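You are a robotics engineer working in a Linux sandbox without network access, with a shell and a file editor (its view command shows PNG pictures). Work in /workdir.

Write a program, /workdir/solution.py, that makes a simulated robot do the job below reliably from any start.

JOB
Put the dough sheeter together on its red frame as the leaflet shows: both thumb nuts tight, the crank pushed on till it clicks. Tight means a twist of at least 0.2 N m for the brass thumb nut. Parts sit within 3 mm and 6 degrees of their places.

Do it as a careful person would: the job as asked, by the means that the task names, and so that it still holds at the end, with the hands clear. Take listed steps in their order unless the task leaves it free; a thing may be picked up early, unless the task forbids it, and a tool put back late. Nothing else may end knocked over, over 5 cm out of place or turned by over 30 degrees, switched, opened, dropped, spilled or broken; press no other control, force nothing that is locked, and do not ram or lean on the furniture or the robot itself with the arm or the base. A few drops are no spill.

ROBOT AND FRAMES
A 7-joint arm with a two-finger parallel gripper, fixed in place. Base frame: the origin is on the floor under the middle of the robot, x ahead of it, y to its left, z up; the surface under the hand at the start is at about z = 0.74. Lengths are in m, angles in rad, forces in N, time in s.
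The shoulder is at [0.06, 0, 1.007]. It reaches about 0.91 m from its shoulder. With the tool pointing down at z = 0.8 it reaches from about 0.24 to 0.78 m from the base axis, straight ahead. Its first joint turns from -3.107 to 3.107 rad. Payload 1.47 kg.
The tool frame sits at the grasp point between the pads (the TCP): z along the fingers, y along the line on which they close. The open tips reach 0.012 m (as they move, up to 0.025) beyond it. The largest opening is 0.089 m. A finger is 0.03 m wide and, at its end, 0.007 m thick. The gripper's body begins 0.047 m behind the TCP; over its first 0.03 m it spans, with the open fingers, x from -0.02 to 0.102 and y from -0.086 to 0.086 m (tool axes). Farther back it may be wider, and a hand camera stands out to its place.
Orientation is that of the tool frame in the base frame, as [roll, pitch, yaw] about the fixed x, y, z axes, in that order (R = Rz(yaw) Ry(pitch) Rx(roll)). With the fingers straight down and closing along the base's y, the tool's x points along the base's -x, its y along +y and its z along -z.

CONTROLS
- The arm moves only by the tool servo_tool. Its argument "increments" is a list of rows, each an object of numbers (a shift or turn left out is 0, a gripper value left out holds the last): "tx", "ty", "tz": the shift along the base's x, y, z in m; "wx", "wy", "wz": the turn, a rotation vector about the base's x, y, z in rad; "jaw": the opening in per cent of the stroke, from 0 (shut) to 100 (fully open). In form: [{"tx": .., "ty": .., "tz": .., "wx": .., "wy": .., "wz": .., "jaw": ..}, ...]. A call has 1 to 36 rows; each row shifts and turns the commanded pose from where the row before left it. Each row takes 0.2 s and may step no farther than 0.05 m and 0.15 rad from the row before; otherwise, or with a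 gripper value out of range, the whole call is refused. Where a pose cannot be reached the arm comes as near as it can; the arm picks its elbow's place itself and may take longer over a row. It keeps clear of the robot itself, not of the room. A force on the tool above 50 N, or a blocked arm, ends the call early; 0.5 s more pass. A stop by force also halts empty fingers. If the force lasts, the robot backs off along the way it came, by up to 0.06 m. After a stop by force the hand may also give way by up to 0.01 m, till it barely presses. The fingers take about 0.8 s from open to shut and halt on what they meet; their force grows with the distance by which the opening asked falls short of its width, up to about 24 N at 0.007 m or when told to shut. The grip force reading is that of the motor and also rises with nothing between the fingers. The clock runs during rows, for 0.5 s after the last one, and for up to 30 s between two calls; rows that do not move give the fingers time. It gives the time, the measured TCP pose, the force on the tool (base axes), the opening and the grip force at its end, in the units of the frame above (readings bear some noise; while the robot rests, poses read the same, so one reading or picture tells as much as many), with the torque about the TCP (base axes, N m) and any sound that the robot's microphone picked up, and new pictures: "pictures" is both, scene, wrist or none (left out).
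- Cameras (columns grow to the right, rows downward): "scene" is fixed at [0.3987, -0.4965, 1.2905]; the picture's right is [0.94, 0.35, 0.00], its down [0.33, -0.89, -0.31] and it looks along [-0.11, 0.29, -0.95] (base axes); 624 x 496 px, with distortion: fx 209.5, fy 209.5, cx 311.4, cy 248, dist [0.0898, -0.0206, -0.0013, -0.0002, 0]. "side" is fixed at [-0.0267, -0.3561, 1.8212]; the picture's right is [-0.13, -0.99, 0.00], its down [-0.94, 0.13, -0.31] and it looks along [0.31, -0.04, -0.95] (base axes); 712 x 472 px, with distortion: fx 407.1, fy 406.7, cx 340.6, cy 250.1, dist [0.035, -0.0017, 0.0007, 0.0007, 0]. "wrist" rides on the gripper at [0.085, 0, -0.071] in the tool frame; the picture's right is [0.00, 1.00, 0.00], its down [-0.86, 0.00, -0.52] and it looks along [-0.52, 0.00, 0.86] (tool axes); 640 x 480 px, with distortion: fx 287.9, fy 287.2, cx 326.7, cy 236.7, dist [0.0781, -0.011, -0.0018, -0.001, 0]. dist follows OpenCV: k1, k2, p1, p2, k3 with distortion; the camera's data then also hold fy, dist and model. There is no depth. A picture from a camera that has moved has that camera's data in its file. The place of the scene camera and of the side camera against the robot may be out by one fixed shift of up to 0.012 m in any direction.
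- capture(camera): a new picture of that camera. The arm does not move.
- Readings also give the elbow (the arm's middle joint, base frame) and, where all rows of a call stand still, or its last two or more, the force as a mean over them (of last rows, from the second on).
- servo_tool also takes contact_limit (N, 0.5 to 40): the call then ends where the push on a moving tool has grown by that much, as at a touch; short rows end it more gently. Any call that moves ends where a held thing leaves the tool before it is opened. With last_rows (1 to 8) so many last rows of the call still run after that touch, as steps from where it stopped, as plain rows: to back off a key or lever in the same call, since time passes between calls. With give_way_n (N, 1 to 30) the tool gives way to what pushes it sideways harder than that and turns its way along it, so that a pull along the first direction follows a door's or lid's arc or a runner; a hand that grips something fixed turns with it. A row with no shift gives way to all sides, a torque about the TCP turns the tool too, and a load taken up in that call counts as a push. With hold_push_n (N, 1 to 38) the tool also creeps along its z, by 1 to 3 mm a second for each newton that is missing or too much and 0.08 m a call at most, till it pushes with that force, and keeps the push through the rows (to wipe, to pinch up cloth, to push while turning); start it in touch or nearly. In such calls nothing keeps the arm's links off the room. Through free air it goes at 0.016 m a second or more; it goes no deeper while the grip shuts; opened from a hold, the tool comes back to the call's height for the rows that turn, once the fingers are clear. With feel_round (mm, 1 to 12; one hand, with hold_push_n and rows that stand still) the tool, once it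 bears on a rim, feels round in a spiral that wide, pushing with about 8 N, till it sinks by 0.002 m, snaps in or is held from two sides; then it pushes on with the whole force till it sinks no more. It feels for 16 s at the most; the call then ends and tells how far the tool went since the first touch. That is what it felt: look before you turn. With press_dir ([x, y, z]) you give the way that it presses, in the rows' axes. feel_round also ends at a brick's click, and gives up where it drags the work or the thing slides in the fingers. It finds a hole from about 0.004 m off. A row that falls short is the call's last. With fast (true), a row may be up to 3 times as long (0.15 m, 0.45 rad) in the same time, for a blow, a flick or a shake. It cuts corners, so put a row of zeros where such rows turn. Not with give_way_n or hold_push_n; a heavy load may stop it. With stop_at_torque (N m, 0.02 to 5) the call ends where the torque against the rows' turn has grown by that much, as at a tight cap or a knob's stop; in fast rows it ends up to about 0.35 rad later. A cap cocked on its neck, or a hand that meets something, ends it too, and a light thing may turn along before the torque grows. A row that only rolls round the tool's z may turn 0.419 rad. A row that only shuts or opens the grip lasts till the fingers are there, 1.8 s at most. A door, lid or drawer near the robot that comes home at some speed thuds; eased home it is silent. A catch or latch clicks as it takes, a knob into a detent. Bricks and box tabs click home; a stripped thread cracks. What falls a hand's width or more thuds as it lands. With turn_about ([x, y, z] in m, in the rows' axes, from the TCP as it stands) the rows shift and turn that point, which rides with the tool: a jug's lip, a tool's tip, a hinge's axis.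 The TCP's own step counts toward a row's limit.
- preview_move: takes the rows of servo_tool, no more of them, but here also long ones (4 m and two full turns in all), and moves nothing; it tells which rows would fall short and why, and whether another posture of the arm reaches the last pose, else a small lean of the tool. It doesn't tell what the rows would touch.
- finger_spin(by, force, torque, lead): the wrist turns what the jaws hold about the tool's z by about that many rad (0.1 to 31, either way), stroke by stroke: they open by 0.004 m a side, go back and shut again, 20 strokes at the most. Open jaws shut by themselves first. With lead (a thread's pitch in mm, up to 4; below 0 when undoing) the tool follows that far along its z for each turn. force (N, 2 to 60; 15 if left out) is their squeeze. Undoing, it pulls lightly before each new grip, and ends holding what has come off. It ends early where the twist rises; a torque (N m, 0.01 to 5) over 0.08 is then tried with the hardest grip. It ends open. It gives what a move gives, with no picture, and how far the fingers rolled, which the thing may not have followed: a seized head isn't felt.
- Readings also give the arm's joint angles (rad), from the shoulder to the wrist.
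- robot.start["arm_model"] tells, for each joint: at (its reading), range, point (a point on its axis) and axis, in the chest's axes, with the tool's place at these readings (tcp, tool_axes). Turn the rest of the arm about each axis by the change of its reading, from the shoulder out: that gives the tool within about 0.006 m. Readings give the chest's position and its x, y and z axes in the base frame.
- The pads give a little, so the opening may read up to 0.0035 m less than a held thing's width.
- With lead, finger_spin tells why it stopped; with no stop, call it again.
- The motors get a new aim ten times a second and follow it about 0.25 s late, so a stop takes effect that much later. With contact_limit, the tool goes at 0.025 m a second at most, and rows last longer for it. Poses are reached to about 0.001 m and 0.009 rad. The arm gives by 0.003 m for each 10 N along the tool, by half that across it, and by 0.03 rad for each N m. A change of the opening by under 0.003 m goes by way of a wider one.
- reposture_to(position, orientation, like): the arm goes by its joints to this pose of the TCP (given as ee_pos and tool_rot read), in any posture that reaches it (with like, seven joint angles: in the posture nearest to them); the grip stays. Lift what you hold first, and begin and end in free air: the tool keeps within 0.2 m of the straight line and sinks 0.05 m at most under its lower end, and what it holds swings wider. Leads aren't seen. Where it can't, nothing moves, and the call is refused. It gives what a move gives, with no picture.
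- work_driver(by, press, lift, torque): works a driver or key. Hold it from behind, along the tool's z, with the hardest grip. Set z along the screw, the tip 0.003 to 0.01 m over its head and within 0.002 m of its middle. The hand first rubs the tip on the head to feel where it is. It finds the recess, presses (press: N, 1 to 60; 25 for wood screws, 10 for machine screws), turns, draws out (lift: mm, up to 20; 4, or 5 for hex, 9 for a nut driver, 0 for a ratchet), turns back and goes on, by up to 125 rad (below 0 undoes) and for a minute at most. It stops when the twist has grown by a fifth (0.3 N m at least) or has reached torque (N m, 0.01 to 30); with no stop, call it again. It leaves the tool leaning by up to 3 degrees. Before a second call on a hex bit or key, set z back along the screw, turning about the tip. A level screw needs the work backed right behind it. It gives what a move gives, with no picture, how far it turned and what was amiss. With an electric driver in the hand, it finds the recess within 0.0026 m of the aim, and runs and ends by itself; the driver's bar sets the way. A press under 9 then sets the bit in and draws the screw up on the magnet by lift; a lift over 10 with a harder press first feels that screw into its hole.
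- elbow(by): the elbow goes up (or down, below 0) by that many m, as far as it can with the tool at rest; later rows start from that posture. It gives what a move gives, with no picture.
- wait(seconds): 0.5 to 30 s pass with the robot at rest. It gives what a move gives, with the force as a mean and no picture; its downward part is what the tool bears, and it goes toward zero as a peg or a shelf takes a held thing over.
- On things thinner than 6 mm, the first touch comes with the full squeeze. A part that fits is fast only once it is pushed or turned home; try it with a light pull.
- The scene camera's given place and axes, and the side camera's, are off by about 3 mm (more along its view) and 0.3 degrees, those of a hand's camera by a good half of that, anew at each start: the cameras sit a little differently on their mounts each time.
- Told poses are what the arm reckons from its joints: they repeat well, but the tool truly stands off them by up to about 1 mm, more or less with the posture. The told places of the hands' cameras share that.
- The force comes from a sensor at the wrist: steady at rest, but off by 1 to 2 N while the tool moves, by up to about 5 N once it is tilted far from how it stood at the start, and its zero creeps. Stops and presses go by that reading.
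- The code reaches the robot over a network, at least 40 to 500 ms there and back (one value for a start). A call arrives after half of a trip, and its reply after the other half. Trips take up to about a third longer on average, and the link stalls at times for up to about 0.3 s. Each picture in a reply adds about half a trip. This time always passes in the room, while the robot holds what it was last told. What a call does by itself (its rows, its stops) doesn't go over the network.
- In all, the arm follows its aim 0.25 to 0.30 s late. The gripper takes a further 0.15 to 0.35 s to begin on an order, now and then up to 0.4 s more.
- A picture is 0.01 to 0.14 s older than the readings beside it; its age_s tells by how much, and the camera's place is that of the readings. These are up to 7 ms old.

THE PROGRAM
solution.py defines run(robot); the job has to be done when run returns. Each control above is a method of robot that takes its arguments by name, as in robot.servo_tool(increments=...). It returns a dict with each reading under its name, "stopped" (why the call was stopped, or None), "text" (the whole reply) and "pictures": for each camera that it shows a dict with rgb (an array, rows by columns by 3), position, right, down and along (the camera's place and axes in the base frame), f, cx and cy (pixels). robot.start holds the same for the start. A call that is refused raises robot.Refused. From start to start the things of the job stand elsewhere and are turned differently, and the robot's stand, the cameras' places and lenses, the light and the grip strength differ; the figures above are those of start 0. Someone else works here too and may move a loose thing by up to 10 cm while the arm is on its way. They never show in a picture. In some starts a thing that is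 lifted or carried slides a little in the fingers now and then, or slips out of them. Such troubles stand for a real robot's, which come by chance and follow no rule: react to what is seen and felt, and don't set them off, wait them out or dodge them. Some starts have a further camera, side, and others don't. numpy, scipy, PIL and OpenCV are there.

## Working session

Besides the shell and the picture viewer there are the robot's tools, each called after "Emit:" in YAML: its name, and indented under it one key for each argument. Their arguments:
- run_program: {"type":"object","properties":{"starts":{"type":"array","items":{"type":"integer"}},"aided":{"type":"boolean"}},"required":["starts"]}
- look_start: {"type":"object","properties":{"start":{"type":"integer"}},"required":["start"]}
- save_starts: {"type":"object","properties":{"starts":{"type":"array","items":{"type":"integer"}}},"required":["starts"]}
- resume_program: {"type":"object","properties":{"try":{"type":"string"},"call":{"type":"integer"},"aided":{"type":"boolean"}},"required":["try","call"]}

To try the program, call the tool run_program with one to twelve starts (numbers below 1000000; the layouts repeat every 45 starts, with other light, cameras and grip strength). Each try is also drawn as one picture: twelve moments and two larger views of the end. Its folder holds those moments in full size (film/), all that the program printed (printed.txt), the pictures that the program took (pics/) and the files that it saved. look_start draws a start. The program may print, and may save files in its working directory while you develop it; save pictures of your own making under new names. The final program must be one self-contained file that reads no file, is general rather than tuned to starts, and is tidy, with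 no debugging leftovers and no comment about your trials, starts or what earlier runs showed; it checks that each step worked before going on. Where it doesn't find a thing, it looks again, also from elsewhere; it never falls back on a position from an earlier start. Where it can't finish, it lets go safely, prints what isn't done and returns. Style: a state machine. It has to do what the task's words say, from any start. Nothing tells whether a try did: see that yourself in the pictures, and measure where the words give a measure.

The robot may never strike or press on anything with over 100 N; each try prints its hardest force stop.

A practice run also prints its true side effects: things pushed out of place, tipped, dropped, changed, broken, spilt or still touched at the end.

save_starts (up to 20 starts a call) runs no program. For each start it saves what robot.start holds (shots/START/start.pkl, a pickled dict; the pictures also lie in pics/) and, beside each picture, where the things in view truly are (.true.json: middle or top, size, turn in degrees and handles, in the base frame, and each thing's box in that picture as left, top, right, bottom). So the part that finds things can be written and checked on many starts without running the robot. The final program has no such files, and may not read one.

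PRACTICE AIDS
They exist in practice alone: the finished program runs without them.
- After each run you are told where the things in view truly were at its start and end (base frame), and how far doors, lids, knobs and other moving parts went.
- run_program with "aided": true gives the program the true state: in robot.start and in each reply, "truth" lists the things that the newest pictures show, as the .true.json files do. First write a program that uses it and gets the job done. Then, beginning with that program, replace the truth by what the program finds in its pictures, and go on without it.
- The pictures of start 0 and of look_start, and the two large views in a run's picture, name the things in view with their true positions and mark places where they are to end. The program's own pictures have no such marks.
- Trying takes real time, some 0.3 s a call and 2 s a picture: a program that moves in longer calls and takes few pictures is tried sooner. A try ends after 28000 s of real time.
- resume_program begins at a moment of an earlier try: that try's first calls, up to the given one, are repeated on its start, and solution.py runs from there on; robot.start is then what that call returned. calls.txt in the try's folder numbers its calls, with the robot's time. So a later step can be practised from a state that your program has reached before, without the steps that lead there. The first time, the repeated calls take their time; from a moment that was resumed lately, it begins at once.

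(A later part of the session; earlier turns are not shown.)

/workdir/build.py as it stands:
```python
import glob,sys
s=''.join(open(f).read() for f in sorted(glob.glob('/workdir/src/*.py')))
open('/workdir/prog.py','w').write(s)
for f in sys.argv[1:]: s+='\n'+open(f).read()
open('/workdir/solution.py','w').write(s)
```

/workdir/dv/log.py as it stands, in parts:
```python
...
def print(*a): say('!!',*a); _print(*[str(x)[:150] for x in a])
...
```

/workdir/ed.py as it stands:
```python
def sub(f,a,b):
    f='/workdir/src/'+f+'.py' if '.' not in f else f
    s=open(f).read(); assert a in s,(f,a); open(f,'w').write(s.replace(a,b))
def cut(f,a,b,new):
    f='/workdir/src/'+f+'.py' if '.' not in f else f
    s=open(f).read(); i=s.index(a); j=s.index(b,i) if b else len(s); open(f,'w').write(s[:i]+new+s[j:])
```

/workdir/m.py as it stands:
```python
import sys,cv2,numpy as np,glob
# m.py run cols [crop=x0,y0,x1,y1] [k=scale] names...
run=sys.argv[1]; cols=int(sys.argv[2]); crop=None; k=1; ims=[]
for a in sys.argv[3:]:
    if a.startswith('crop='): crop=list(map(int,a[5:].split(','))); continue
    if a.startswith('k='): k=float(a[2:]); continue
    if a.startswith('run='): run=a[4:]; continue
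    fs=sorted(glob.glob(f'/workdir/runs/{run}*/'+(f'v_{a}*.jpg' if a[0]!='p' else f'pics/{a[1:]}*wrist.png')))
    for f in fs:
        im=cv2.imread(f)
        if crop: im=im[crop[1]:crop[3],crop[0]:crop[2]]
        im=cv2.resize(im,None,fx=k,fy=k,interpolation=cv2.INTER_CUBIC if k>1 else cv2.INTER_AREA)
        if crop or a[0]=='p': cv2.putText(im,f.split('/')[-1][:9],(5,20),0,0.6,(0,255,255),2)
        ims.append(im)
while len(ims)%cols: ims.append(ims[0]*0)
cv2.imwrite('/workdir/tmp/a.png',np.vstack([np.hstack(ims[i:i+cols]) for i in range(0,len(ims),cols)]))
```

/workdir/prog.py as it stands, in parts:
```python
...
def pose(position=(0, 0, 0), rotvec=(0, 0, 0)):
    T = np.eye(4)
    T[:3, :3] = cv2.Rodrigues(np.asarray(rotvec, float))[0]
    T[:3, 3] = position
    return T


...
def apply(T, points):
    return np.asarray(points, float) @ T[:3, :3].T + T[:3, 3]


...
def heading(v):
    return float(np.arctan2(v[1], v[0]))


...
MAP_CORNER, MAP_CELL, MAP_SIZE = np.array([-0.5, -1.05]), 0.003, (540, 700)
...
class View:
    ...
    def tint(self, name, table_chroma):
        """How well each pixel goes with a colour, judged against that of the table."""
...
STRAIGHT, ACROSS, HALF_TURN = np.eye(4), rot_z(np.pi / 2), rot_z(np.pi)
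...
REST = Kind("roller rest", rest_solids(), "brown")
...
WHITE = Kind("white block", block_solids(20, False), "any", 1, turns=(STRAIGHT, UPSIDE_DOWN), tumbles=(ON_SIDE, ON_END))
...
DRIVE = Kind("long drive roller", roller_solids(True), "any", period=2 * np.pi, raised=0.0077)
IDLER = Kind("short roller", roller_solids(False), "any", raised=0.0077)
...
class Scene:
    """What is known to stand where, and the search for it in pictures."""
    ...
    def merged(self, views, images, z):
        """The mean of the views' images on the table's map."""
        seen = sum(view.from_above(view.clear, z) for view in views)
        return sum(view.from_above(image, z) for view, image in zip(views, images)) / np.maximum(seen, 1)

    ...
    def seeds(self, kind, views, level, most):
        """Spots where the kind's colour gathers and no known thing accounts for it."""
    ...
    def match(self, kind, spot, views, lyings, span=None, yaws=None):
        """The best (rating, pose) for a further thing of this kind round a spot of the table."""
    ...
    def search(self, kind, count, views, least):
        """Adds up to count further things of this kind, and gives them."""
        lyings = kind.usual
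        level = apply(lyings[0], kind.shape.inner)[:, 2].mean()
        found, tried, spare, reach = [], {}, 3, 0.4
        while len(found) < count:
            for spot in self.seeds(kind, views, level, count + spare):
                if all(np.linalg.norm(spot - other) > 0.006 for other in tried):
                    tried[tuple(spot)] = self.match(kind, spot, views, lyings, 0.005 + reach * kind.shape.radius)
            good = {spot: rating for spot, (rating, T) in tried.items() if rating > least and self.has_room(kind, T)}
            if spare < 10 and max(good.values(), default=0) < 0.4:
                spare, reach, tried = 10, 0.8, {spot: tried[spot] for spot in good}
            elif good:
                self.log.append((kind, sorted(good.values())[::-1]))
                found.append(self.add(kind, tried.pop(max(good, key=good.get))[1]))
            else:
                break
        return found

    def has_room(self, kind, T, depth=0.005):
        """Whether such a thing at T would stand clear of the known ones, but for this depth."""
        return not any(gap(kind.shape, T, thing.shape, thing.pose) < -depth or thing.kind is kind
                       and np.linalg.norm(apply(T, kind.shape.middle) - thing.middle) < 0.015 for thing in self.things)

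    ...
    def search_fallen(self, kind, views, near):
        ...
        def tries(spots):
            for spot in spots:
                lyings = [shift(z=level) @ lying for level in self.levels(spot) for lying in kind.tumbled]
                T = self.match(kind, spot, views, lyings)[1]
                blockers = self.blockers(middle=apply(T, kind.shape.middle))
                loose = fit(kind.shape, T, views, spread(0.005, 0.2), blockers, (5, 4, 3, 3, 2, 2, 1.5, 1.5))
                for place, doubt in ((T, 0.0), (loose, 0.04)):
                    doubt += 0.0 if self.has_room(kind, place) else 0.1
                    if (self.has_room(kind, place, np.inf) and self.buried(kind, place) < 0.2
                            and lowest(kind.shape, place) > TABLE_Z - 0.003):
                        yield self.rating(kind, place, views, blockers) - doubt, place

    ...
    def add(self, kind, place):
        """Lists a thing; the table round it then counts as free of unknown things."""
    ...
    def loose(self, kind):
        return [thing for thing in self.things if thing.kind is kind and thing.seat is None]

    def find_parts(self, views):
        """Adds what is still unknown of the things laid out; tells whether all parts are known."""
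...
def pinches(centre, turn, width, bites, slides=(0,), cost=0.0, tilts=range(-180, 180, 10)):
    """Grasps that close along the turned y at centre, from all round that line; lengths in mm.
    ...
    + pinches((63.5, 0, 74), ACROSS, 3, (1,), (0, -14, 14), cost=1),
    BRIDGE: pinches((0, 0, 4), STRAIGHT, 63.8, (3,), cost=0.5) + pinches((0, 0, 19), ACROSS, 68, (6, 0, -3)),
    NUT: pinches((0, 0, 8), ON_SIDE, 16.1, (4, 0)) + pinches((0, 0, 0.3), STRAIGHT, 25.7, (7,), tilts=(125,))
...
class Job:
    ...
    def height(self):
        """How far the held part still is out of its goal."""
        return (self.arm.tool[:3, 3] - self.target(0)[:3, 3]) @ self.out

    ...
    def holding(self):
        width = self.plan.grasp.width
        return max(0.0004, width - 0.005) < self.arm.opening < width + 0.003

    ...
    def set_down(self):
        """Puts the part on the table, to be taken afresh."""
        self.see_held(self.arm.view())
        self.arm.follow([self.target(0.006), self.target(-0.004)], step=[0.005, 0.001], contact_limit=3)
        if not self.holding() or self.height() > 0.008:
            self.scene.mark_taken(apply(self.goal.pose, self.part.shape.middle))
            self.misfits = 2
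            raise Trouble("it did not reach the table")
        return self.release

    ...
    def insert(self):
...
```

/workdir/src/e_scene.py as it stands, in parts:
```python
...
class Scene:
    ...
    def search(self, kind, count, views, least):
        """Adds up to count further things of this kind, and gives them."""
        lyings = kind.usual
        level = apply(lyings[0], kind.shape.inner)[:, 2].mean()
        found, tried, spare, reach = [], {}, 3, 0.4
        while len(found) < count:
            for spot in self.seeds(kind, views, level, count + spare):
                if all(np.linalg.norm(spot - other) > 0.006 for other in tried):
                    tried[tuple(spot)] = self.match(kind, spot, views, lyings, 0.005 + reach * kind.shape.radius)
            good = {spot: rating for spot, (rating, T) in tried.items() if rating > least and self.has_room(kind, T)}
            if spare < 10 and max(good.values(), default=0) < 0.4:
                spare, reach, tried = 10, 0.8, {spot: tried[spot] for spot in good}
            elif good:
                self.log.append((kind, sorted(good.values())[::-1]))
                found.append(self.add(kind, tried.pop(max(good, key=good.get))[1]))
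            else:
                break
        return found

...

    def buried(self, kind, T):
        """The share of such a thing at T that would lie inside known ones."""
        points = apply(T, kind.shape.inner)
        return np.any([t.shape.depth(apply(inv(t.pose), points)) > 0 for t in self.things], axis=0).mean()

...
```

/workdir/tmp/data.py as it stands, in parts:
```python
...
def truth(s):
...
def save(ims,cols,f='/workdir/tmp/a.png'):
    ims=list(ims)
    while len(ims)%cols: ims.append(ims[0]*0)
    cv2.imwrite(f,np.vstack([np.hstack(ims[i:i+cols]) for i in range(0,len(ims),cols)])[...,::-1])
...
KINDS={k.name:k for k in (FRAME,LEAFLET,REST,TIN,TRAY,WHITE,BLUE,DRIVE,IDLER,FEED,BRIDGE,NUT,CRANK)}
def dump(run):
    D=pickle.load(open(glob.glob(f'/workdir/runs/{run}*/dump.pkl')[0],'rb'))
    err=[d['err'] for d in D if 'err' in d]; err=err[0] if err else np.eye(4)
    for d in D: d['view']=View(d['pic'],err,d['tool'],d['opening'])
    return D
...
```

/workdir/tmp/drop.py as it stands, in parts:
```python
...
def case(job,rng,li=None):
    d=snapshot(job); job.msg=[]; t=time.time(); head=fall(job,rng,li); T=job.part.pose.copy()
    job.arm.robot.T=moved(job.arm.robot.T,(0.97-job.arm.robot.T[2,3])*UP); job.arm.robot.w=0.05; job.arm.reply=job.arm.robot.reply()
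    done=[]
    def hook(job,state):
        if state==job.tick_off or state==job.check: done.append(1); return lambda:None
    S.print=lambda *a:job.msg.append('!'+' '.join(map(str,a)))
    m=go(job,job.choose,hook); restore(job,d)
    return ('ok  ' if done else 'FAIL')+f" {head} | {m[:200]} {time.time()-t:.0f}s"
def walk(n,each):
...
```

```bash
cd /workdir; python3 lg.py '035_start12' | cut -c1-1200; cat tmp/drop0.txt | cut -c1-200 | grep -c ok;  grep FAIL tmp/drop0.txt | cut -c1-140
```

```text
##### 035_start12
 cam [0.06 0.38 -3.83 -0.54 2.55 -2.27] frame45 leafl46 tin22 topbr64 crumb55 blueb53 blueb48 thumb69 thumb61 s
  sides [4.93 6.35]
 plan 3.4 g1.3 p1.4/0 p0.7/0 crumb tray: L0.44 H0.43 H0.47 H0.37 leant[0.1,-0.2,2.8] lower[0.7,0.8,0.2] C0.61/0.61,4.0mm,36 C0.57/0.57,1.2mm,9
 plan 2.5 g1.0 p0.5/10 p1.0/10 white block: L0.52 H0.54 H0.58 H0.55 lower[-0.3,0.1,0.4] C0.44/0.45,3.3mm,12 C0.4/0.4,0.8mm,16
 plan 16.1 g0.3 p0.9/30 p14.9/60 white block: L-0.33 !! white block, approach: it is not where it was == recover white block == find white block
 plan 17.4 g0.9 p4.9/50 p11.6/40 white block: L0.5 H0.51 == set_down white block H0.44
 plan 9.0 g1.3 p5.1/60 p2.6/30 white block: L0.55 H0.54 H0.52 H0.59 lower[0.6,-0.3,2.1] C0.48/0.47,1.6mm,25
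 plan 0.8 g0.0 p0.0/0 p0.8/12 long drive roller: L0.44 H0.51 H0.48 H0.49 lower[0.5,0.5,0.5] C0.45/0.5,0.7mm,25
 plan 0.6 g0.6 p0.0/0 p0.0/0 blue block: L0.58 H0.51 H0.41 H0.53 lower[-0.5,-0.6,-0.1] C0.47/0.48,0.6mm,20
 plan 0.6 g0.6 p0.0/0 p0.0/0 blue block: L0.57 H0.46 H0.44 H0.45 lower[0.7,0.3,0.2] C0.49/0.49,1.0mm,28
 plan 0.1 g0.0 p0.0/0 p0.1/0 short roller: L0.33 H0.52 H0.49 H0.53 lower[-0.2,0.6,0.6] C0.56/0.57,1.3mm,16
 plan 2.3 g1.3 p0.4/20 p0.7/20 white block: L0.53 H0.5 H0.45 H0.48 lower[-0.2,0.3,0.0] C0.51/0.49,0.2mm,20
 plan 3.1 g0.7 p0.5/10 p2.0/10 white block: L0.4 H0.11 == set_down white block H0.23 !! white block, set_down: it did not reach the table == recover white block H0.23 == set_down white block H0.22 !! white block, set_down: it did not reach the table == recover white block H0.22 == set_down white block H0.22 !! white block, set_down: it did not reach the table == recover white block H0.23 == set_down white block H0.23 !! white block, set_down: it did not reach the table == recover white block H0.22 == set_down white block H0.24 !! white block, set_down: it did not reach the table == recover white block H0.22 == set_down white block H0.23 !! white block, set_down: it did not reach the table == recover white block H0.23 == set_down white block H0.23 !! white block, set_down: it did not reach the table == recover white block H0.22 == set_down white block H0.23 !! white block, set_down: it did not reach the table !! left: [(white block, 1), (feed table, 2)]
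119
2 11 FAIL top bridge L1 lv0 r0.54 gap10frame | !top bridge, choose: the hand finds no way to take it LOST 8s
2 12 FAIL thumb nut L3 lv78 r0.47 gap1table | !thumb nut, choose: the hand finds no way to take it LOST 108s
6 11 FAIL top bridge L2 lv0 r0.65 gap13nut | !top bridge, choose: the hand finds no way to take it LOST 10s
7 11 FAIL top bridge L1 lv0 r0.55 gap10frame | !top bridge, choose: the hand finds no way to take it LOST 10s
8 3 FAIL long drive roller L0 lv0 r0.58 gap4roller | !long drive roller, choose: the hand finds no way to take it LOST 26s
8 5 FAIL blue block L0 lv12 r0.59 gap-0tray | !blue block, choose: the hand finds no way to take it LOST 97s
8 11 FAIL top bridge L2 lv0 r0.63 gap15crank | !top bridge, choose: the hand finds no way to take it LOST 10s
9 11 FAIL top bridge L2 lv0 r0.49 gap11nut | !top bridge, choose: the hand finds no way to take it LOST 7s
```

```bash
cd /workdir; grep -m1 cam runs/035_start12/log.txt; ls runs/035_start12/*.jpg | xargs -n1 basename | tr '\n' ' ' | cut -c1-1400; grep -n "fallen\|look " runs/035_start12/log.txt | cut -c1-150
```

```text
cam [ 0.06  0.38 -3.83 -0.54  2.55 -2.27] frame45 leafl46 tin22 topbr64 crumb55 blueb53 blueb48 thumb69 thumb61 short47 short34 longd14 rolle28 feedt60 feedt52 crank63 white57 white55 white50 white46
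v_003_survey.jpg v_005_survey.jpg v_007_survey.jpg v_009_survey.jpg v_011_survey.jpg v_013_survey.jpg v_015_survey.jpg v_017_survey.jpg v_019_survey.jpg v_021_survey.jpg v_023_survey.jpg v_025_survey.jpg v_028_survey.jpg v_029_survey.jpg v_031_approach.jpg v_035_carry.jpg v_037_align.jpg v_048_check.jpg v_050_approach.jpg v_054_carry.jpg v_056_align.jpg v_068_check.jpg v_070_approach.jpg v_072_find.jpg v_073_find.jpg v_074_find.jpg v_076_approach.jpg v_080_carry.jpg v_081_set_down.jpg v_089_approach.jpg v_093_carry.jpg v_095_align.jpg v_102_check.jpg v_105_approach.jpg v_109_carry.jpg v_111_align.jpg v_118_check.jpg v_120_approach.jpg v_124_carry.jpg v_126_align.jpg v_133_check.jpg v_135_approach.jpg v_139_carry.jpg v_141_align.jpg v_148_check.jpg v_150_approach.jpg v_154_carry.jpg v_156_align.jpg v_163_check.jpg v_165_approach.jpg v_169_carry.jpg v_171_align.jpg v_178_check.jpg v_180_approach.jpg v_184_carry.jpg v_185_set_down.jpg v_189_carry.jpg v_192_set_down.jpg v_196_carry.jpg v_199_set_down.jpg v_203_carry.jpg v_204_set_down.jpg v_208_carry.jpg v_209_set_down.jpg v_213_carry.jpg v_214_set_down.jpg v_218_carry.jpg v_219_set_down.jpg v_223_carry.jpg v_226_set_down.jpg 
39:   look 0.44 [ 1.44  1.42 -0.02  0.05 -0.05  8.42]
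82:   look 0.52 [-0.07  0.27 -0.01 -0.07  0.03 -0.9 ]
125:   look -0.33 [-4.51 -7.43  0.   -0.   -0.   33.49]
139:   look 0.5 [ 0.28 -1.57 -0.   -0.05 -0.04  4.55]
163:   look 0.55 [ 0.08  0.    1.32 -0.03 -8.49  0.  ]
201:   look 0.44 [ 0.11  0.07  0.01  0.    0.36 -1.56]
238:   look 0.58 [-0.13  0.61 -0.01  0.    0.05 -8.45]
275:   look 0.57 [  0.24   0.04  -0.01  -0.02   0.05 -10.  ]
312:   look 0.33 [  0.05   4.44  -0.01  -0.01  -0.2  -74.98]
349:   look 0.53 [ 0.03 -0.18  0.01 -0.03 -0.01 -7.5 ]
386:   look 0.4 [ 0.65 -4.   -0.01  0.   -0.01  2.32]
```

```bash
cd /workdir; python3 m.py 035_start12 2 070 073 076 089 180 184
```

```text
(no output)
```

View /workdir/tmp/a.png

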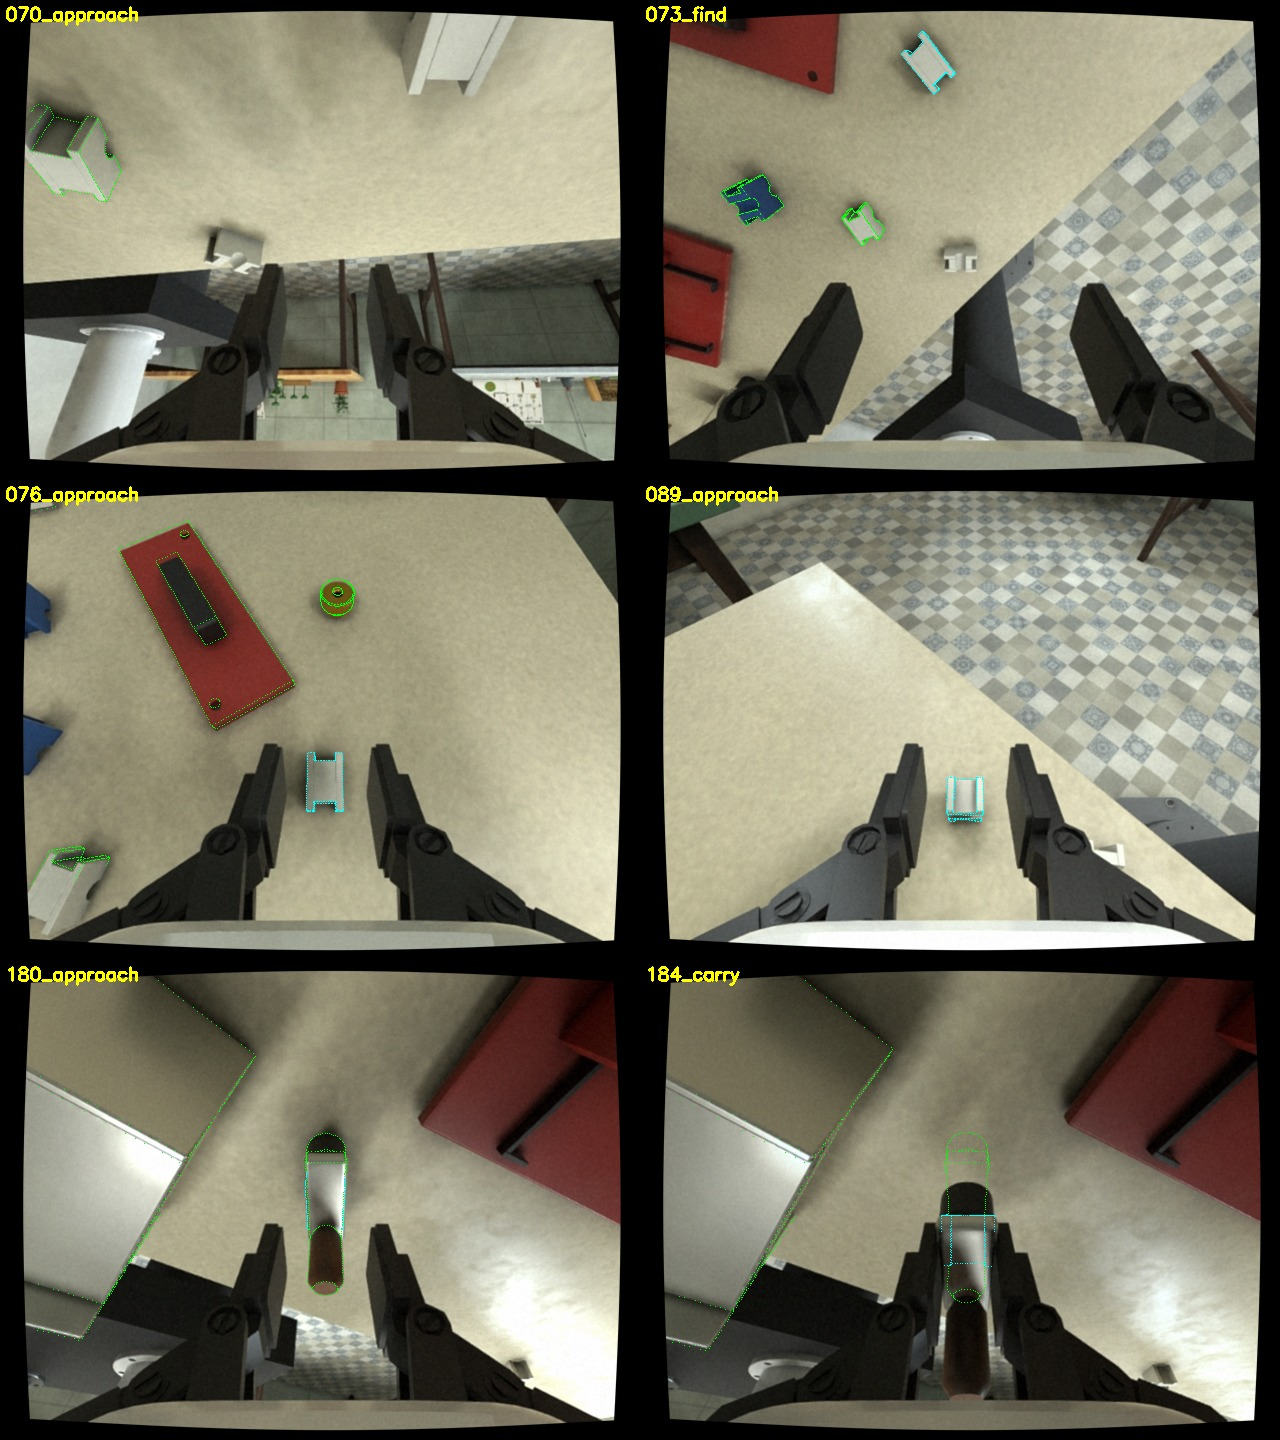

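```bash
cd /workdir/tmp; cat > t62.py <<'E'
from data import *
D=dump('035_start12'); V=[d['view'] for d in D[:14]]
sc=Scene(V[:11])
for n,p,s,_ in D[13]['things']:
    if n!='white block': sc.add(KINDS[n],p)
print([ (np.round(p[:2,3],3)) for n,p,s,_ in D[13]['things'] if n=='white block'])
print(np.round(sc.seeds(WHITE,V,0.75,14),3))
images=[v.tint('any',sc.chroma) for v in V]
cue=sc.merged(V,images,0.75)
im=np.dstack([cue*255,cue*255,sc.top*120+cue*100]).clip(0,255).astype(np.uint8)
for p in sc.seeds(WHITE,V,0.75,14): cv2.circle(im,((p-MAP_CORNER)/MAP_CELL).astype(int).tolist(),2,(255,0,0),-1)
cv2.circle(im,((np.array([0.338,-0.351])-MAP_CORNER)/MAP_CELL).astype(int).tolist(),9,(0,255,0),1)
save([cv2.resize(im[100:600,220:520][::-1],None,fx=2,fy=2)],1)
print(sc.match(WHITE,np.array([0.338,-0.351]),V,WHITE.usual))
E
OMP_NUM_THREADS=1 python3 t62.py
```

```text
[array([ 0.44, -0.33]), array([ 0.39, -0.43]), array([ 0.41, -0.06]), array([0.43, 0.02])]
[[ 0.41 -0.06]
 [ 0.35 -0.34]
 [ 0.38 -0.43]
 [ 0.44 -0.34]
 [ 0.4  -0.44]
 [ 0.46 -0.32]
 [ 0.5   0.13]
 [ 0.69  0.34]
 [ 0.49  0.41]
 [ 0.92  0.46]
 [ 0.62  0.37]
 [ 0.56  0.22]
 [ 0.84  0.48]
 [ 0.89  0.56]]
(np.float64(0.5402737133430713), array([[-0.62, -0.79,  0.  ,  0.34],
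       [ 0.79, -0.62, -0.  , -0.35],
       [ 0.  , -0.  ,  1.  ,  0.74],
       [ 0.  ,  0.  ,  0.  ,  1.  ]]))
```

View /workdir/tmp/a.png

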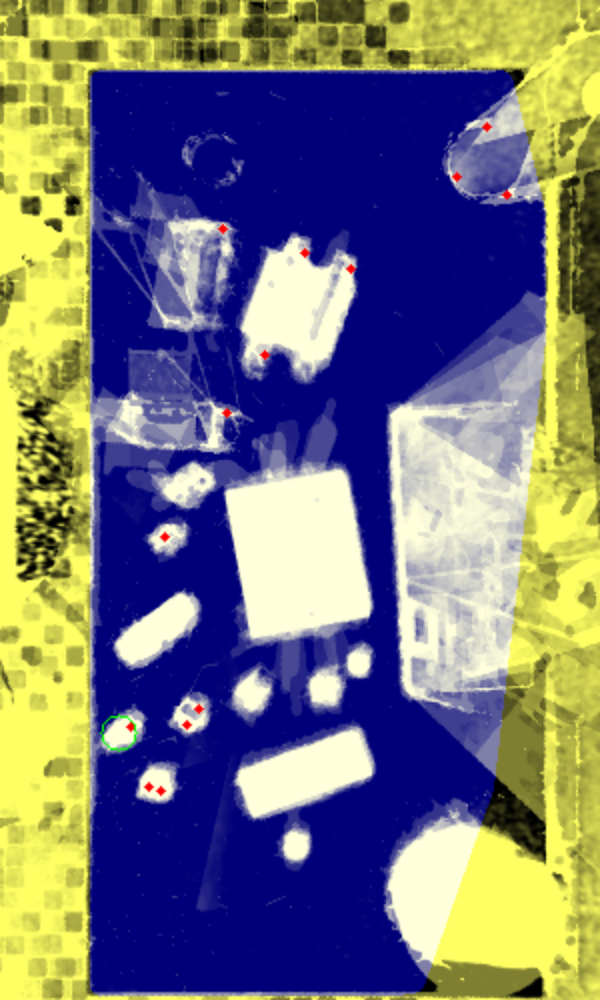

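```bash
cd /workdir; cat > tmp/e2.py <<'E'
import sys; sys.path.insert(0,'/workdir')
from ed import *
sub('e_scene','''        found, tried, spare, reach = [], {}, 3, 0.4
''','''        found, tried, spare, reach = [], {}, 3, 0.5
        depth = 0.005 if kind in (REST, DRIVE, IDLER) else 0.0
''')
sub('e_scene','rating > least and self.has_room(kind, T)}','rating > least and self.has_room(kind, T, depth)}')
sub('e_scene','def has_room(self, kind, T, depth=0.005):','def has_room(self, kind, T, depth):')
sub('e_scene','doubt += 0.0 if self.has_room(kind, place) else 0.1','doubt += 0.0 if self.has_room(kind, place, 0.002) else 0.1')
sub('h_job','''        if not self.holding() or self.height() > 0.008:
''','''        if not self.holding() or self.height() > (0.008 if self.misfits <= 2 else 0.028):
''')
sub('g_plan','''pinches((0, 0, 4), STRAIGHT, 63.8, (3,), cost=0.5)''','''pinches((0, 0, 4), STRAIGHT, 63.8, (3,), (0, -45, 45), 0.5)''')
E
python3 tmp/e2.py && python3 build.py dv/log.py && cd tmp && cat > t63.py <<'E'
# replay the survey's part search on dumps and compare with what the run listed
from data import *
import sys,time
for run in sys.argv[1:]:
    D=dump(run); k=[i for i,d in enumerate(D) if d.get('state')=='survey'][0]; V=[d['view'] for d in D[:k+1]]
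    t=time.time(); sc=Scene(V[:11])
    for n,p,s,_ in D[k]['things']:
        if n in('frame','leaflet'): sc.add(KINDS[n],p)
    ok=sc.find_parts(V)
    old=[(n,apply(p,KINDS[n].shape.middle)) for n,p,s,_ in D[k]['things']]
    diff=[(t_.kind.name,t_.middle) for t_ in sc.things if min([np.linalg.norm(m-t_.middle) for n,m in old if n==t_.kind.name],default=1)>0.004]
    print(run,ok,len(sc.things),len(old),diff,' '.join(f"{k.name.replace(' ','')[:2]}{r[0]*100:.0f}" for k,r in sc.log),f'{time.time()-t:.0f}s',flush=True)
E
pkill -f drop.py; (OMP_NUM_THREADS=1 python3 t63.py 035_start12 035_start10 035_start11 034_start7 & OMP_NUM_THREADS=1 python3 t63.py 035_start13 035_start14 035_start4 034_start2 034_start5; wait); grep -c ok drop0.txt; grep FAIL drop0.txt | tail -n +9 | cut -c1-140
```

```text
035_start13 True 19 19 [] ti24 to59 cr64 bl51 bl45 th68 th68 sh43 sh38 lo10 ro34 fe66 fe50 cr64 wh53 wh49 wh49 wh48 75s
035_start12 True 19 19 [('white block', array([ 0.34, -0.35,  0.75]))] ti22 to64 cr50 bl53 bl48 th69 th61 sh47 sh34 lo14 ro28 fe61 fe47 cr63 wh57 wh55 wh50 wh38 83s
035_start14 True 19 19 [] ti22 to58 cr64 bl50 bl49 th66 th65 sh56 sh41 lo8 ro31 fe56 fe56 cr56 wh53 wh53 wh49 wh45 51s
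035_start10 True 19 19 [] ti28 to60 cr53 bl52 bl45 th70 th70 sh47 sh44 lo13 ro33 fe55 fe45 cr53 wh57 wh55 wh55 wh49 51s
035_start11 True 19 19 [] ti28 to60 cr53 bl50 bl44 th61 th59 sh44 sh45 lo13 ro35 fe56 fe52 cr57 wh57 wh54 wh53 wh43 45s
035_start4 True 19 19 [] ti34 to62 cr58 bl49 bl46 th66 th64 sh52 sh39 lo19 ro33 fe58 fe50 cr56 wh56 wh51 wh50 wh46 58s
034_start7 True 19 19 [] ti29 to61 cr61 bl41 bl40 th66 th43 sh56 sh41 lo15 ro27 fe58 fe46 cr62 wh53 wh49 wh49 wh45 45s
034_start2 True 19 19 [('white block', array([ 0.48, -0.2 ,  0.75]))] ti21 to65 cr63 bl51 bl48 th69 th69 sh45 sh44 lo15 ro33 fe61 fe39 cr52 wh55 wh51 wh49 wh49 69s
034_start5 True 19 19 [] ti31 to61 cr58 bl46 bl42 th63 th60 sh51 sh41 lo13 ro35 fe52 fe43 cr57 wh59 wh58 wh55 wh45 43s
120
```

```bash
cd /workdir/tmp; cat > t64.py <<'E'
from data import *
print([(np.round(T[:3,3],3),np.round(np.degrees(heading(T[:3,0])))) for k,T in truth(2) if k=='white'])
D=dump('034_start2'); k=[i for i,d in enumerate(D) if d.get('state')=='survey'][0]; V=[d['view'] for d in D[:k+1]]
np.set_printoptions(precision=3)
print([(apply(p,WHITE.shape.middle),np.round(np.degrees(heading(p[:3,0])))) for n,p,s,_ in D[k]['things'] if n=='white block'])
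sc=Scene(V[:11])
for n,p,s,_ in D[k]['things']:
    if n!='white block': sc.add(KINDS[n],p)
sc.search(WHITE,4,V,0.3)
print([(t.middle,np.round(np.degrees(heading(t.pose[:3,0]))),t.pose[2,2]) for t in sc.loose(WHITE)],sc.log)
E
OMP_NUM_THREADS=1 python3 t64.py
```

```text
[(array([ 0.64, -0.23,  0.74]), np.float64(-102.0)), (array([ 0.48, -0.29,  0.76]), np.float64(-93.0)), (array([ 0.48, -0.2 ,  0.74]), np.float64(-66.0)), (array([ 0.48, -0.41,  0.76]), np.float64(-101.0))]
[(array([ 0.481, -0.413,  0.75 ]), np.float64(80.0)), (array([ 0.637, -0.23 ,  0.75 ]), np.float64(78.0)), (array([ 0.48 , -0.288,  0.75 ]), np.float64(87.0)), (array([ 0.296, -0.446,  0.75 ]), np.float64(154.0))]
[(array([ 0.481, -0.413,  0.75 ]), np.float64(80.0), np.float64(-0.9999999998515818)), (array([ 0.637, -0.23 ,  0.75 ]), np.float64(78.0), np.float64(0.999999999785586)), (array([ 0.481, -0.196,  0.75 ]), np.float64(114.0), np.float64(0.9999999999692878)), (array([ 0.48 , -0.288,  0.75 ]), np.float64(87.0), np.float64(-0.9999999999441875))] [(<prog.Kind object at 0x7f7a9ab2dc70>, [np.float64(0.5545065800348918), np.float64(0.5069926381111145), np.float64(0.4907990165970273), np.float64(0.48842356963591144)]), (<prog.Kind object at 0x7f7a9ab2dc70>, [np.float64(0.5069926381111145), np.float64(0.4907990165970273), np.float64(0.48842356963591144)]), (<prog.Kind object at 0x7f7a9ab2dc70>, [np.float64(0.4907990165970273), np.float64(0.48842356963591144)]), (<prog.Kind object at 0x7f7a9ab2dc70>, [np.float64(0.48842356963591144)])]
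```

```bash
cd /workdir; grep -m1 cam runs/034_start2/log.txt | cut -c50-; cat > tmp/e3.py <<'E'
import sys; sys.path.insert(0,'/workdir')
from ed import *
sub('e_scene','''rating > least and self.has_room(kind, T, depth)}''','''
                    if rating > least and self.has_room(kind, T, depth) and self.on_table(kind, T)}''')
sub('e_scene','''in tried.items() if 
''','''in tried.items()
''')
sub('e_scene','default=0) < 0.4:','default=0) < 0.45:')
sub('e_scene','''    def buried(''','''    def on_table(self, kind, T):
        """Whether a thing with no colour of its own lies inside the table's edge, which can look much like it."""
        cells = ((apply(T, kind.shape.inner)[:, :2] - MAP_CORNER) / MAP_CELL).astype(int)
        columns, rows = np.clip(cells, 0, np.subtract(MAP_SIZE, 1)).T
        return kind.tint != "any" or self.top[rows, columns].mean() > 0.9

    def buried(''')
E
python3 tmp/e3.py && python3 build.py dv/log.py && sed -n '/def search(/,/return found/p' src/e_scene.py; cd tmp; (OMP_NUM_THREADS=1 python3 t63.py 035_start12 034_start7 & OMP_NUM_THREADS=1 python3 t63.py  034_start2 034_start5; wait)
```

```text
 leafl47 tin21 topbr65 crumb63 blueb51 blueb48 thumb70 thumb69 short45 short44 longd15 rolle33 feedt61 feedt40 crank52 white55 white51 white49 white35
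    def search(self, kind, count, views, least):
        """Adds up to count further things of this kind, and gives them."""
        lyings = kind.usual
        level = apply(lyings[0], kind.shape.inner)[:, 2].mean()
        found, tried, spare, reach = [], {}, 3, 0.5
        depth = 0.005 if kind in (REST, DRIVE, IDLER) else 0.0
        while len(found) < count:
            for spot in self.seeds(kind, views, level, count + spare):
                if all(np.linalg.norm(spot - other) > 0.006 for other in tried):
                    tried[tuple(spot)] = self.match(kind, spot, views, lyings, 0.005 + reach * kind.shape.radius)
            good = {spot: rating for spot, (rating, T) in tried.items()
                    if rating > least and self.has_room(kind, T, depth) and self.on_table(kind, T)}
            if spare < 10 and max(good.values(), default=0) < 0.45:
                spare, reach, tried = 10, 0.8, {spot: tried[spot] for spot in good}
            elif good:
                self.log.append((kind, sorted(good.values())[::-1]))
                found.append(self.add(kind, tried.pop(max(good, key=good.get))[1]))
            else:
                break
        return found
035_start12 True 19 19 [('white block', array([ 0.34, -0.35,  0.75]))] ti22 to64 cr50 bl53 bl48 th69 th61 sh47 sh34 lo14 ro28 fe61 fe47 cr63 wh57 wh55 wh50 wh38 68s
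034_start2 True 19 19 [('white block', array([ 0.48, -0.2 ,  0.75]))] ti21 to65 cr63 bl51 bl48 th69 th69 sh45 sh44 lo15 ro33 fe61 fe39 cr52 wh55 wh51 wh49 wh49 76s
034_start7 True 19 19 [] ti29 to61 cr61 bl41 bl40 th66 th43 sh56 sh41 lo15 ro27 fe58 fe46 cr62 wh53 wh49 wh49 wh45 57s
034_start5 True 19 19 [] ti31 to61 cr58 bl46 bl42 th63 th60 sh51 sh41 lo13 ro35 fe52 fe43 cr57 wh59 wh58 wh55 wh45 58s
```

```bash
cd /workdir; python3 - <<'E'
from ed import *
sub('e_scene','spare, reach, tried = 10, 0.8, {spot: tried[spot] for spot in good}','spare, reach, tried = 10, 0.8, {}')
E
python3 build.py dv/log.py && python3 -c "import solution"
```

```text
(no output)
```

Emit:
run_program:
  starts: [12,15,16,17,18,19]

```text
start 12: the program ran to its end; ended at 1142 s after 289 calls; force stops 0; side effects: none; picture: runs/036_start12/film.png
truly, at the start (base frame, m): sheeter frame middle [0.604, -0.081, 0.81], turned -79.0 degrees; crumb tray middle [0.39, -0.197, 0.749], turned -143.0 degrees; long drive roller middle [0.564, 0.292, 0.763], turned -21.0 degrees; short roller middle [0.635, 0.277, 0.763], turned -21.0 degrees; white bearing block middle [0.406, -0.059, 0.75], turned 128.0 degrees; white bearing block middle [0.441, -0.326, 0.75], turned -119.0 degrees; blue gap block middle [0.645, -0.282, 0.756], turned 95.0 degrees; feed table middle [0.41, 0.118, 0.781], turned 178.0 degrees; white bearing block middle [0.338, -0.351, 0.75], turned 127.0 degrees; white bearing block middle [0.391, -0.43, 0.75], turned -101.0 degrees; blue gap block middle [0.534, -0.291, 0.756], turned -128.0 degrees; feed table middle [0.434, 0.341, 0.781], turned -100.0 degrees; top bridge middle [0.617, -0.413, 0.755], turned 20.0 degrees; brass thumb nut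 middle [0.601, -0.521, 0.748], turned 151.0 degrees; brass thumb nut middle [0.695, -0.245, 0.748], turned -90.0 degrees; crank middle [0.437, 0.022, 0.771], turned -143.0 degrees
truly, at the end (base frame, m): sheeter frame middle [0.604, -0.081, 0.81], turned -79.0 degrees; crumb tray middle [0.604, -0.082, 0.761], turned 101.0 degrees; long drive roller middle [0.602, -0.072, 0.804], turned -169.0 degrees; short roller middle [0.605, -0.08, 0.835], turned -169.0 degrees; white bearing block middle [0.619, -0.16, 0.794], turned 101.0 degrees; white bearing block middle [0.589, -0.002, 0.845], turned -79.0 degrees; blue gap block middle [0.619, -0.16, 0.82], turned 101.0 degrees; feed table middle [0.555, -0.091, 0.793], turned 101.0 degrees; white bearing block middle [0.589, -0.002, 0.794], turned 101.0 degrees; white bearing block middle [0.619, -0.16, 0.845], turned -79.0 degrees; blue gap block middle [0.589, -0.002, 0.82], turned -79.0 degrees; feed table middle [0.653, -0.072, 0.793], turned -79.0 degrees; top bridge middle [0.604, -0.081, 0.871], turned -79.0 degrees; brass thumb nut middle [0.612, 0.002, 0.872], turned 170.0 degrees; brass thumb nut middle [0.596, -0.164, 0.872], turned -93.0 degrees; crank middle [0.58, 0.046, 0.783], turned -168.0 degrees
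white block, grasp: the fingers did not close on the part
white block, approach: it is not where it was
the sheeter is put together
left: [('crank', 0)]

start 15: the program ran to its end; ended at 1448 s after 345 calls; force stops 0; side effects: none; picture: runs/036_start15/film.png
truly, at the start (base frame, m): sheeter frame middle [0.546, 0.021, 0.81], turned -109.0 degrees; crumb tray middle [0.407, -0.484, 0.749], turned 64.0 degrees; long drive roller middle [0.527, 0.281, 0.763], turned 2.0 degrees; short roller middle [0.598, 0.295, 0.763], turned 2.0 degrees; white bearing block middle [0.387, -0.017, 0.75], turned -39.0 degrees; white bearing block middle [0.393, -0.304, 0.75], turned -65.0 degrees; blue gap block middle [0.284, -0.194, 0.756], turned 30.0 degrees; feed table middle [0.334, 0.097, 0.781], turned -17.0 degrees; white bearing block middle [0.295, -0.491, 0.75], turned 127.0 degrees; white bearing block middle [0.318, -0.26, 0.75], turned -68.0 degrees; blue gap block middle [0.369, -0.208, 0.756], turned 48.0 degrees; feed table middle [0.388, 0.279, 0.781], turned 72.0 degrees; top bridge middle [0.57, -0.299, 0.755], turned -92.0 degrees; brass thumb nut middle [0.479, -0.389, 0.748], turned -93.0 degrees; brass thumb nut middle [0.65, -0.179, 0.748], turned -146.0 degrees; crank middle [0.699, -0.278, 0.771], turned 151.0 degrees
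truly, at the end (base frame, m): sheeter frame middle [0.546, 0.022, 0.81], turned -109.0 degrees; crumb tray middle [0.546, 0.022, 0.761], turned -109.0 degrees; long drive roller middle [0.543, 0.012, 0.804], turned -19.0 degrees; short roller middle [0.546, 0.023, 0.835], turned -19.0 degrees; white bearing block middle [0.572, 0.098, 0.794], turned -109.0 degrees; white bearing block middle [0.572, 0.098, 0.845], turned -109.0 degrees; blue gap block middle [0.572, 0.098, 0.82], turned 71.0 degrees; feed table middle [0.5, 0.038, 0.793], turned -109.0 degrees; white bearing block middle [0.52, -0.054, 0.794], turned -109.0 degrees; white bearing block middle [0.52, -0.054, 0.845], turned -109.0 degrees; blue gap block middle [0.52, -0.054, 0.82], turned 71.0 degrees; feed table middle [0.594, 0.005, 0.793], turned 71.0 degrees; top bridge middle [0.545, 0.022, 0.871], turned 71.0 degrees; brass thumb nut middle [0.498, -0.047, 0.872], turned 165.0 degrees; brass thumb nut middle [0.594, 0.09, 0.872], turned -128.0 degrees; crank middle [0.504, -0.101, 0.783], turned 157.0 degrees
long drive roller, carry: it left the fingers
feed table, approach: it is not where it was
thumb nut, carry: stopped in row 12: the held thing left the tool; the commanded pose is now the measured one
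thumb nut, carry: stopped in row 9: the held thing left the tool; the commanded pose is now the measured one
the sheeter is put together
left: [('crank', 0)]

start 16: the program ran to its end; ended at 2115 s after 303 calls; force stops 0; side effects: none; picture: runs/036_start16/film.png
truly, at the start (base frame, m): sheeter frame middle [0.539, -0.051, 0.81], turned -89.0 degrees; crumb tray middle [0.376, -0.305, 0.749], turned 97.0 degrees; long drive roller middle [0.561, 0.194, 0.763], turned 15.0 degrees; short roller middle [0.628, 0.224, 0.763], turned 15.0 degrees; white bearing block middle [0.395, -0.099, 0.75], turned 27.0 degrees; white bearing block middle [0.536, -0.382, 0.75], turned -78.0 degrees; blue gap block middle [0.353, -0.412, 0.756], turned -147.0 degrees; feed table middle [0.395, 0.158, 0.781], turned -31.0 degrees; white bearing block middle [0.462, -0.298, 0.75], turned 28.0 degrees; white bearing block middle [0.428, -0.397, 0.75], turned -95.0 degrees; blue gap block middle [0.533, -0.225, 0.756], turned -41.0 degrees; feed table middle [0.381, 0.299, 0.781], turned 78.0 degrees; top bridge middle [0.578, -0.514, 0.755], turned -52.0 degrees; brass thumb nut middle [0.351, -0.029, 0.748], turned 81.0 degrees; brass thumb nut middle [0.45, -0.198, 0.748], turned -52.0 degrees; crank middle [0.368, 0.05, 0.771], turned -62.0 degrees
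truly, at the end (base frame, m): sheeter frame middle [0.539, -0.051, 0.81], turned -89.0 degrees; crumb tray middle [0.54, -0.051, 0.761], turned 91.0 degrees; long drive roller middle [0.539, -0.061, 0.804], turned -180.0 degrees; short roller middle [0.54, -0.051, 0.835], turned -179.0 degrees; white bearing block middle [0.538, 0.029, 0.794], turned 91.0 degrees; white bearing block middle [0.54, -0.131, 0.845], turned -89.0 degrees; blue gap block middle [0.54, -0.131, 0.82], turned -90.0 degrees; feed table middle [0.589, -0.051, 0.793], turned -89.0 degrees; white bearing block middle [0.54, -0.131, 0.794], turned 90.0 degrees; white bearing block middle [0.538, 0.029, 0.845], turned -89.0 degrees; blue gap block middle [0.538, 0.029, 0.82], turned 91.0 degrees; feed table middle [0.49, -0.052, 0.793], turned 91.0 degrees; top bridge middle [0.539, -0.052, 0.871], turned -89.0 degrees; brass thumb nut middle [0.517, -0.132, 0.872], turned 86.0 degrees; brass thumb nut middle [0.561, 0.029, 0.872], turned 7.0 degrees; crank middle [0.54, -0.18, 0.783], turned 3.0 degrees
crumb tray, grasp: the fingers did not close on the part
crumb tray, approach: it is not where it was
thumb nut, tighten: it does not get tight
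thumb nut, tighten: it does not get tight
the sheeter is put together
left: [('crank', 0)]

start 17: the program ran to its end; ended at 1554 s after 302 calls; force stops 0; side effects: none; picture: runs/036_start17/film.png
truly, at the start (base frame, m): sheeter frame middle [0.431, -0.338, 0.81], turned -54.0 degrees; crumb tray middle [-0.019, -0.518, 0.749], turned -8.0 degrees; long drive roller middle [0.681, -0.081, 0.763], turned -64.0 degrees; short roller middle [0.723, -0.141, 0.763], turned -64.0 degrees; white bearing block middle [0.397, -0.513, 0.75], turned 38.0 degrees; white bearing block middle [0.132, -0.354, 0.75], turned -139.0 degrees; blue gap block middle [0.26, -0.294, 0.756], turned 130.0 degrees; feed table middle [0.499, 0.011, 0.781], turned 83.0 degrees; white bearing block middle [0.078, -0.568, 0.75], turned -57.0 degrees; white bearing block middle [0.098, -0.415, 0.75], turned -147.0 degrees; blue gap block middle [0.15, -0.273, 0.756], turned -29.0 degrees; feed table middle [0.663, 0.133, 0.781], turned 177.0 degrees; top bridge middle [0.216, -0.493, 0.755], turned -113.0 degrees; brass thumb nut middle [0.303, -0.554, 0.748], turned 29.0 degrees; brass thumb nut middle [0.183, -0.311, 0.748], turned -107.0 degrees; crank middle [0.361, -0.182, 0.771], turned -112.0 degrees
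truly, at the end (base frame, m): sheeter frame middle [0.431, -0.338, 0.81], turned -54.0 degrees; crumb tray middle [0.431, -0.338, 0.761], turned 126.0 degrees; long drive roller middle [0.425, -0.329, 0.804], turned -144.0 degrees; short roller middle [0.432, -0.338, 0.835], turned -144.0 degrees; white bearing block middle [0.384, -0.273, 0.794], turned 126.0 degrees; white bearing block middle [0.478, -0.403, 0.845], turned -54.0 degrees; blue gap block middle [0.384, -0.273, 0.82], turned 126.0 degrees; feed table middle [0.472, -0.308, 0.793], turned 126.0 degrees; white bearing block middle [0.478, -0.403, 0.794], turned 126.0 degrees; white bearing block middle [0.384, -0.273, 0.845], turned -54.0 degrees; blue gap block middle [0.478, -0.403, 0.82], turned 126.0 degrees; feed table middle [0.391, -0.367, 0.793], turned 126.0 degrees; top bridge middle [0.431, -0.338, 0.871], turned -54.0 degrees; brass thumb nut middle [0.459, -0.416, 0.872], turned 14.0 degrees; brass thumb nut middle [0.402, -0.259, 0.872], turned -132.0 degrees; crank middle [0.355, -0.232, 0.783], turned -142.0 degrees
white block, grasp: the fingers did not close on the part
white block, approach: it is not where it was
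thumb nut, tighten: it does not get tight
the sheeter is put together
left: [('crank', 0)]

start 18: the program ran to its end; ended at 1233 s after 339 calls; force stops 0; side effects: none; picture: runs/036_start18/film.png
truly, at the start (base frame, m): sheeter frame middle [0.555, -0.001, 0.81], turned -5.0 degrees; crumb tray middle [0.397, -0.104, 0.749], turned 88.0 degrees; long drive roller middle [0.614, 0.291, 0.763], turned 16.0 degrees; short roller middle [0.681, 0.321, 0.763], turned 16.0 degrees; white bearing block middle [0.59, 0.133, 0.75], turned 105.0 degrees; white bearing block middle [0.437, -0.224, 0.75], turned -101.0 degrees; blue gap block middle [0.332, 0.003, 0.756], turned -152.0 degrees; feed table middle [0.426, 0.183, 0.781], turned 26.0 degrees; white bearing block middle [0.393, 0.053, 0.75], turned -3.0 degrees; white bearing block middle [0.564, -0.424, 0.75], turned -66.0 degrees; blue gap block middle [0.334, -0.37, 0.756], turned 166.0 degrees; feed table middle [0.442, 0.407, 0.781], turned 163.0 degrees; top bridge middle [0.596, -0.214, 0.755], turned -94.0 degrees; brass thumb nut middle [0.377, -0.26, 0.748], turned -20.0 degrees; brass thumb nut middle [0.43, -0.433, 0.748], turned -38.0 degrees; crank middle [0.716, -0.284, 0.771], turned 60.0 degrees
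truly, at the end (base frame, m): sheeter frame middle [0.555, -0.001, 0.81], turned -5.0 degrees; crumb tray middle [0.556, -0.001, 0.761], turned 175.0 degrees; long drive roller middle [0.545, -0.001, 0.804], turned 85.0 degrees; short roller middle [0.556, -0.002, 0.835], turned -95.0 degrees; white bearing block middle [0.635, -0.009, 0.794], turned 175.0 degrees; white bearing block middle [0.476, 0.006, 0.845], turned -5.0 degrees; blue gap block middle [0.476, 0.005, 0.82], turned 175.0 degrees; feed table middle [0.55, -0.052, 0.793], turned 175.0 degrees; white bearing block middle [0.475, 0.006, 0.794], turned -5.0 degrees; white bearing block middle [0.635, -0.008, 0.845], turned -5.0 degrees; blue gap block middle [0.635, -0.009, 0.82], turned -5.0 degrees; feed table middle [0.56, 0.049, 0.793], turned 175.0 degrees; top bridge middle [0.556, -0.002, 0.871], turned -5.0 degrees; brass thumb nut middle [0.477, 0.029, 0.872], turned 1.0 degrees; brass thumb nut middle [0.633, -0.032, 0.872], turned -36.0 degrees; crank middle [0.426, 0.011, 0.783], turned 81.0 degrees
long drive roller, carry: it left the fingers
feed table, lean_in: it did not reach its seat
feed table, lean_in: it did not reach its seat
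the sheeter is put together
left: [('crank', 0)]

start 19: the program ran to its end; ended at 1237 s after 278 calls; force stops 0; side effects: none; picture: runs/036_start19/film.png
truly, at the start (base frame, m): sheeter frame middle [0.591, 0.031, 0.81], turned -92.0 degrees; crumb tray middle [0.387, -0.22, 0.749], turned 85.0 degrees; long drive roller middle [0.56, 0.299, 0.763], turned 28.0 degrees; short roller middle [0.618, 0.343, 0.763], turned 28.0 degrees; white bearing block middle [0.625, -0.184, 0.75], turned -11.0 degrees; white bearing block middle [0.541, -0.246, 0.75], turned -61.0 degrees; blue gap block middle [0.453, -0.418, 0.756], turned 96.0 degrees; feed table middle [0.392, 0.096, 0.781], turned -47.0 degrees; white bearing block middle [0.557, -0.496, 0.75], turned 10.0 degrees; white bearing block middle [0.345, -0.315, 0.75], turned -67.0 degrees; blue gap block middle [0.428, -0.031, 0.756], turned 113.0 degrees; feed table middle [0.429, 0.46, 0.781], turned 106.0 degrees; top bridge middle [0.687, -0.327, 0.755], turned -72.0 degrees; brass thumb nut middle [0.482, -0.225, 0.748], turned 31.0 degrees; brass thumb nut middle [0.614, -0.129, 0.748], turned 68.0 degrees; crank middle [0.442, -0.485, 0.771], turned -131.0 degrees
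truly, at the end (base frame, m): sheeter frame middle [0.591, 0.031, 0.81], turned -92.0 degrees; crumb tray middle [0.591, 0.031, 0.761], turned -92.0 degrees; long drive roller middle [0.59, 0.022, 0.804], turned 178.0 degrees; short roller middle [0.591, 0.032, 0.835], turned -2.0 degrees; white bearing block middle [0.588, -0.048, 0.794], turned 88.0 degrees; white bearing block middle [0.589, -0.049, 0.845], turned -92.0 degrees; blue gap block middle [0.589, -0.048, 0.82], turned 88.0 degrees; feed table middle [0.541, 0.033, 0.793], turned -92.0 degrees; white bearing block middle [0.594, 0.112, 0.794], turned 88.0 degrees; white bearing block middle [0.593, 0.112, 0.845], turned -92.0 degrees; blue gap block middle [0.594, 0.112, 0.82], turned 88.0 degrees; feed table middle [0.641, 0.03, 0.793], turned 89.0 degrees; top bridge middle [0.591, 0.031, 0.871], turned 88.0 degrees; brass thumb nut middle [0.616, 0.11, 0.872], turned 69.0 degrees; brass thumb nut middle [0.566, -0.048, 0.872], turned 79.0 degrees; crank middle [0.586, -0.098, 0.783], turned 176.0 degrees
the sheeter is put together
left: [('crank', 0)]
```

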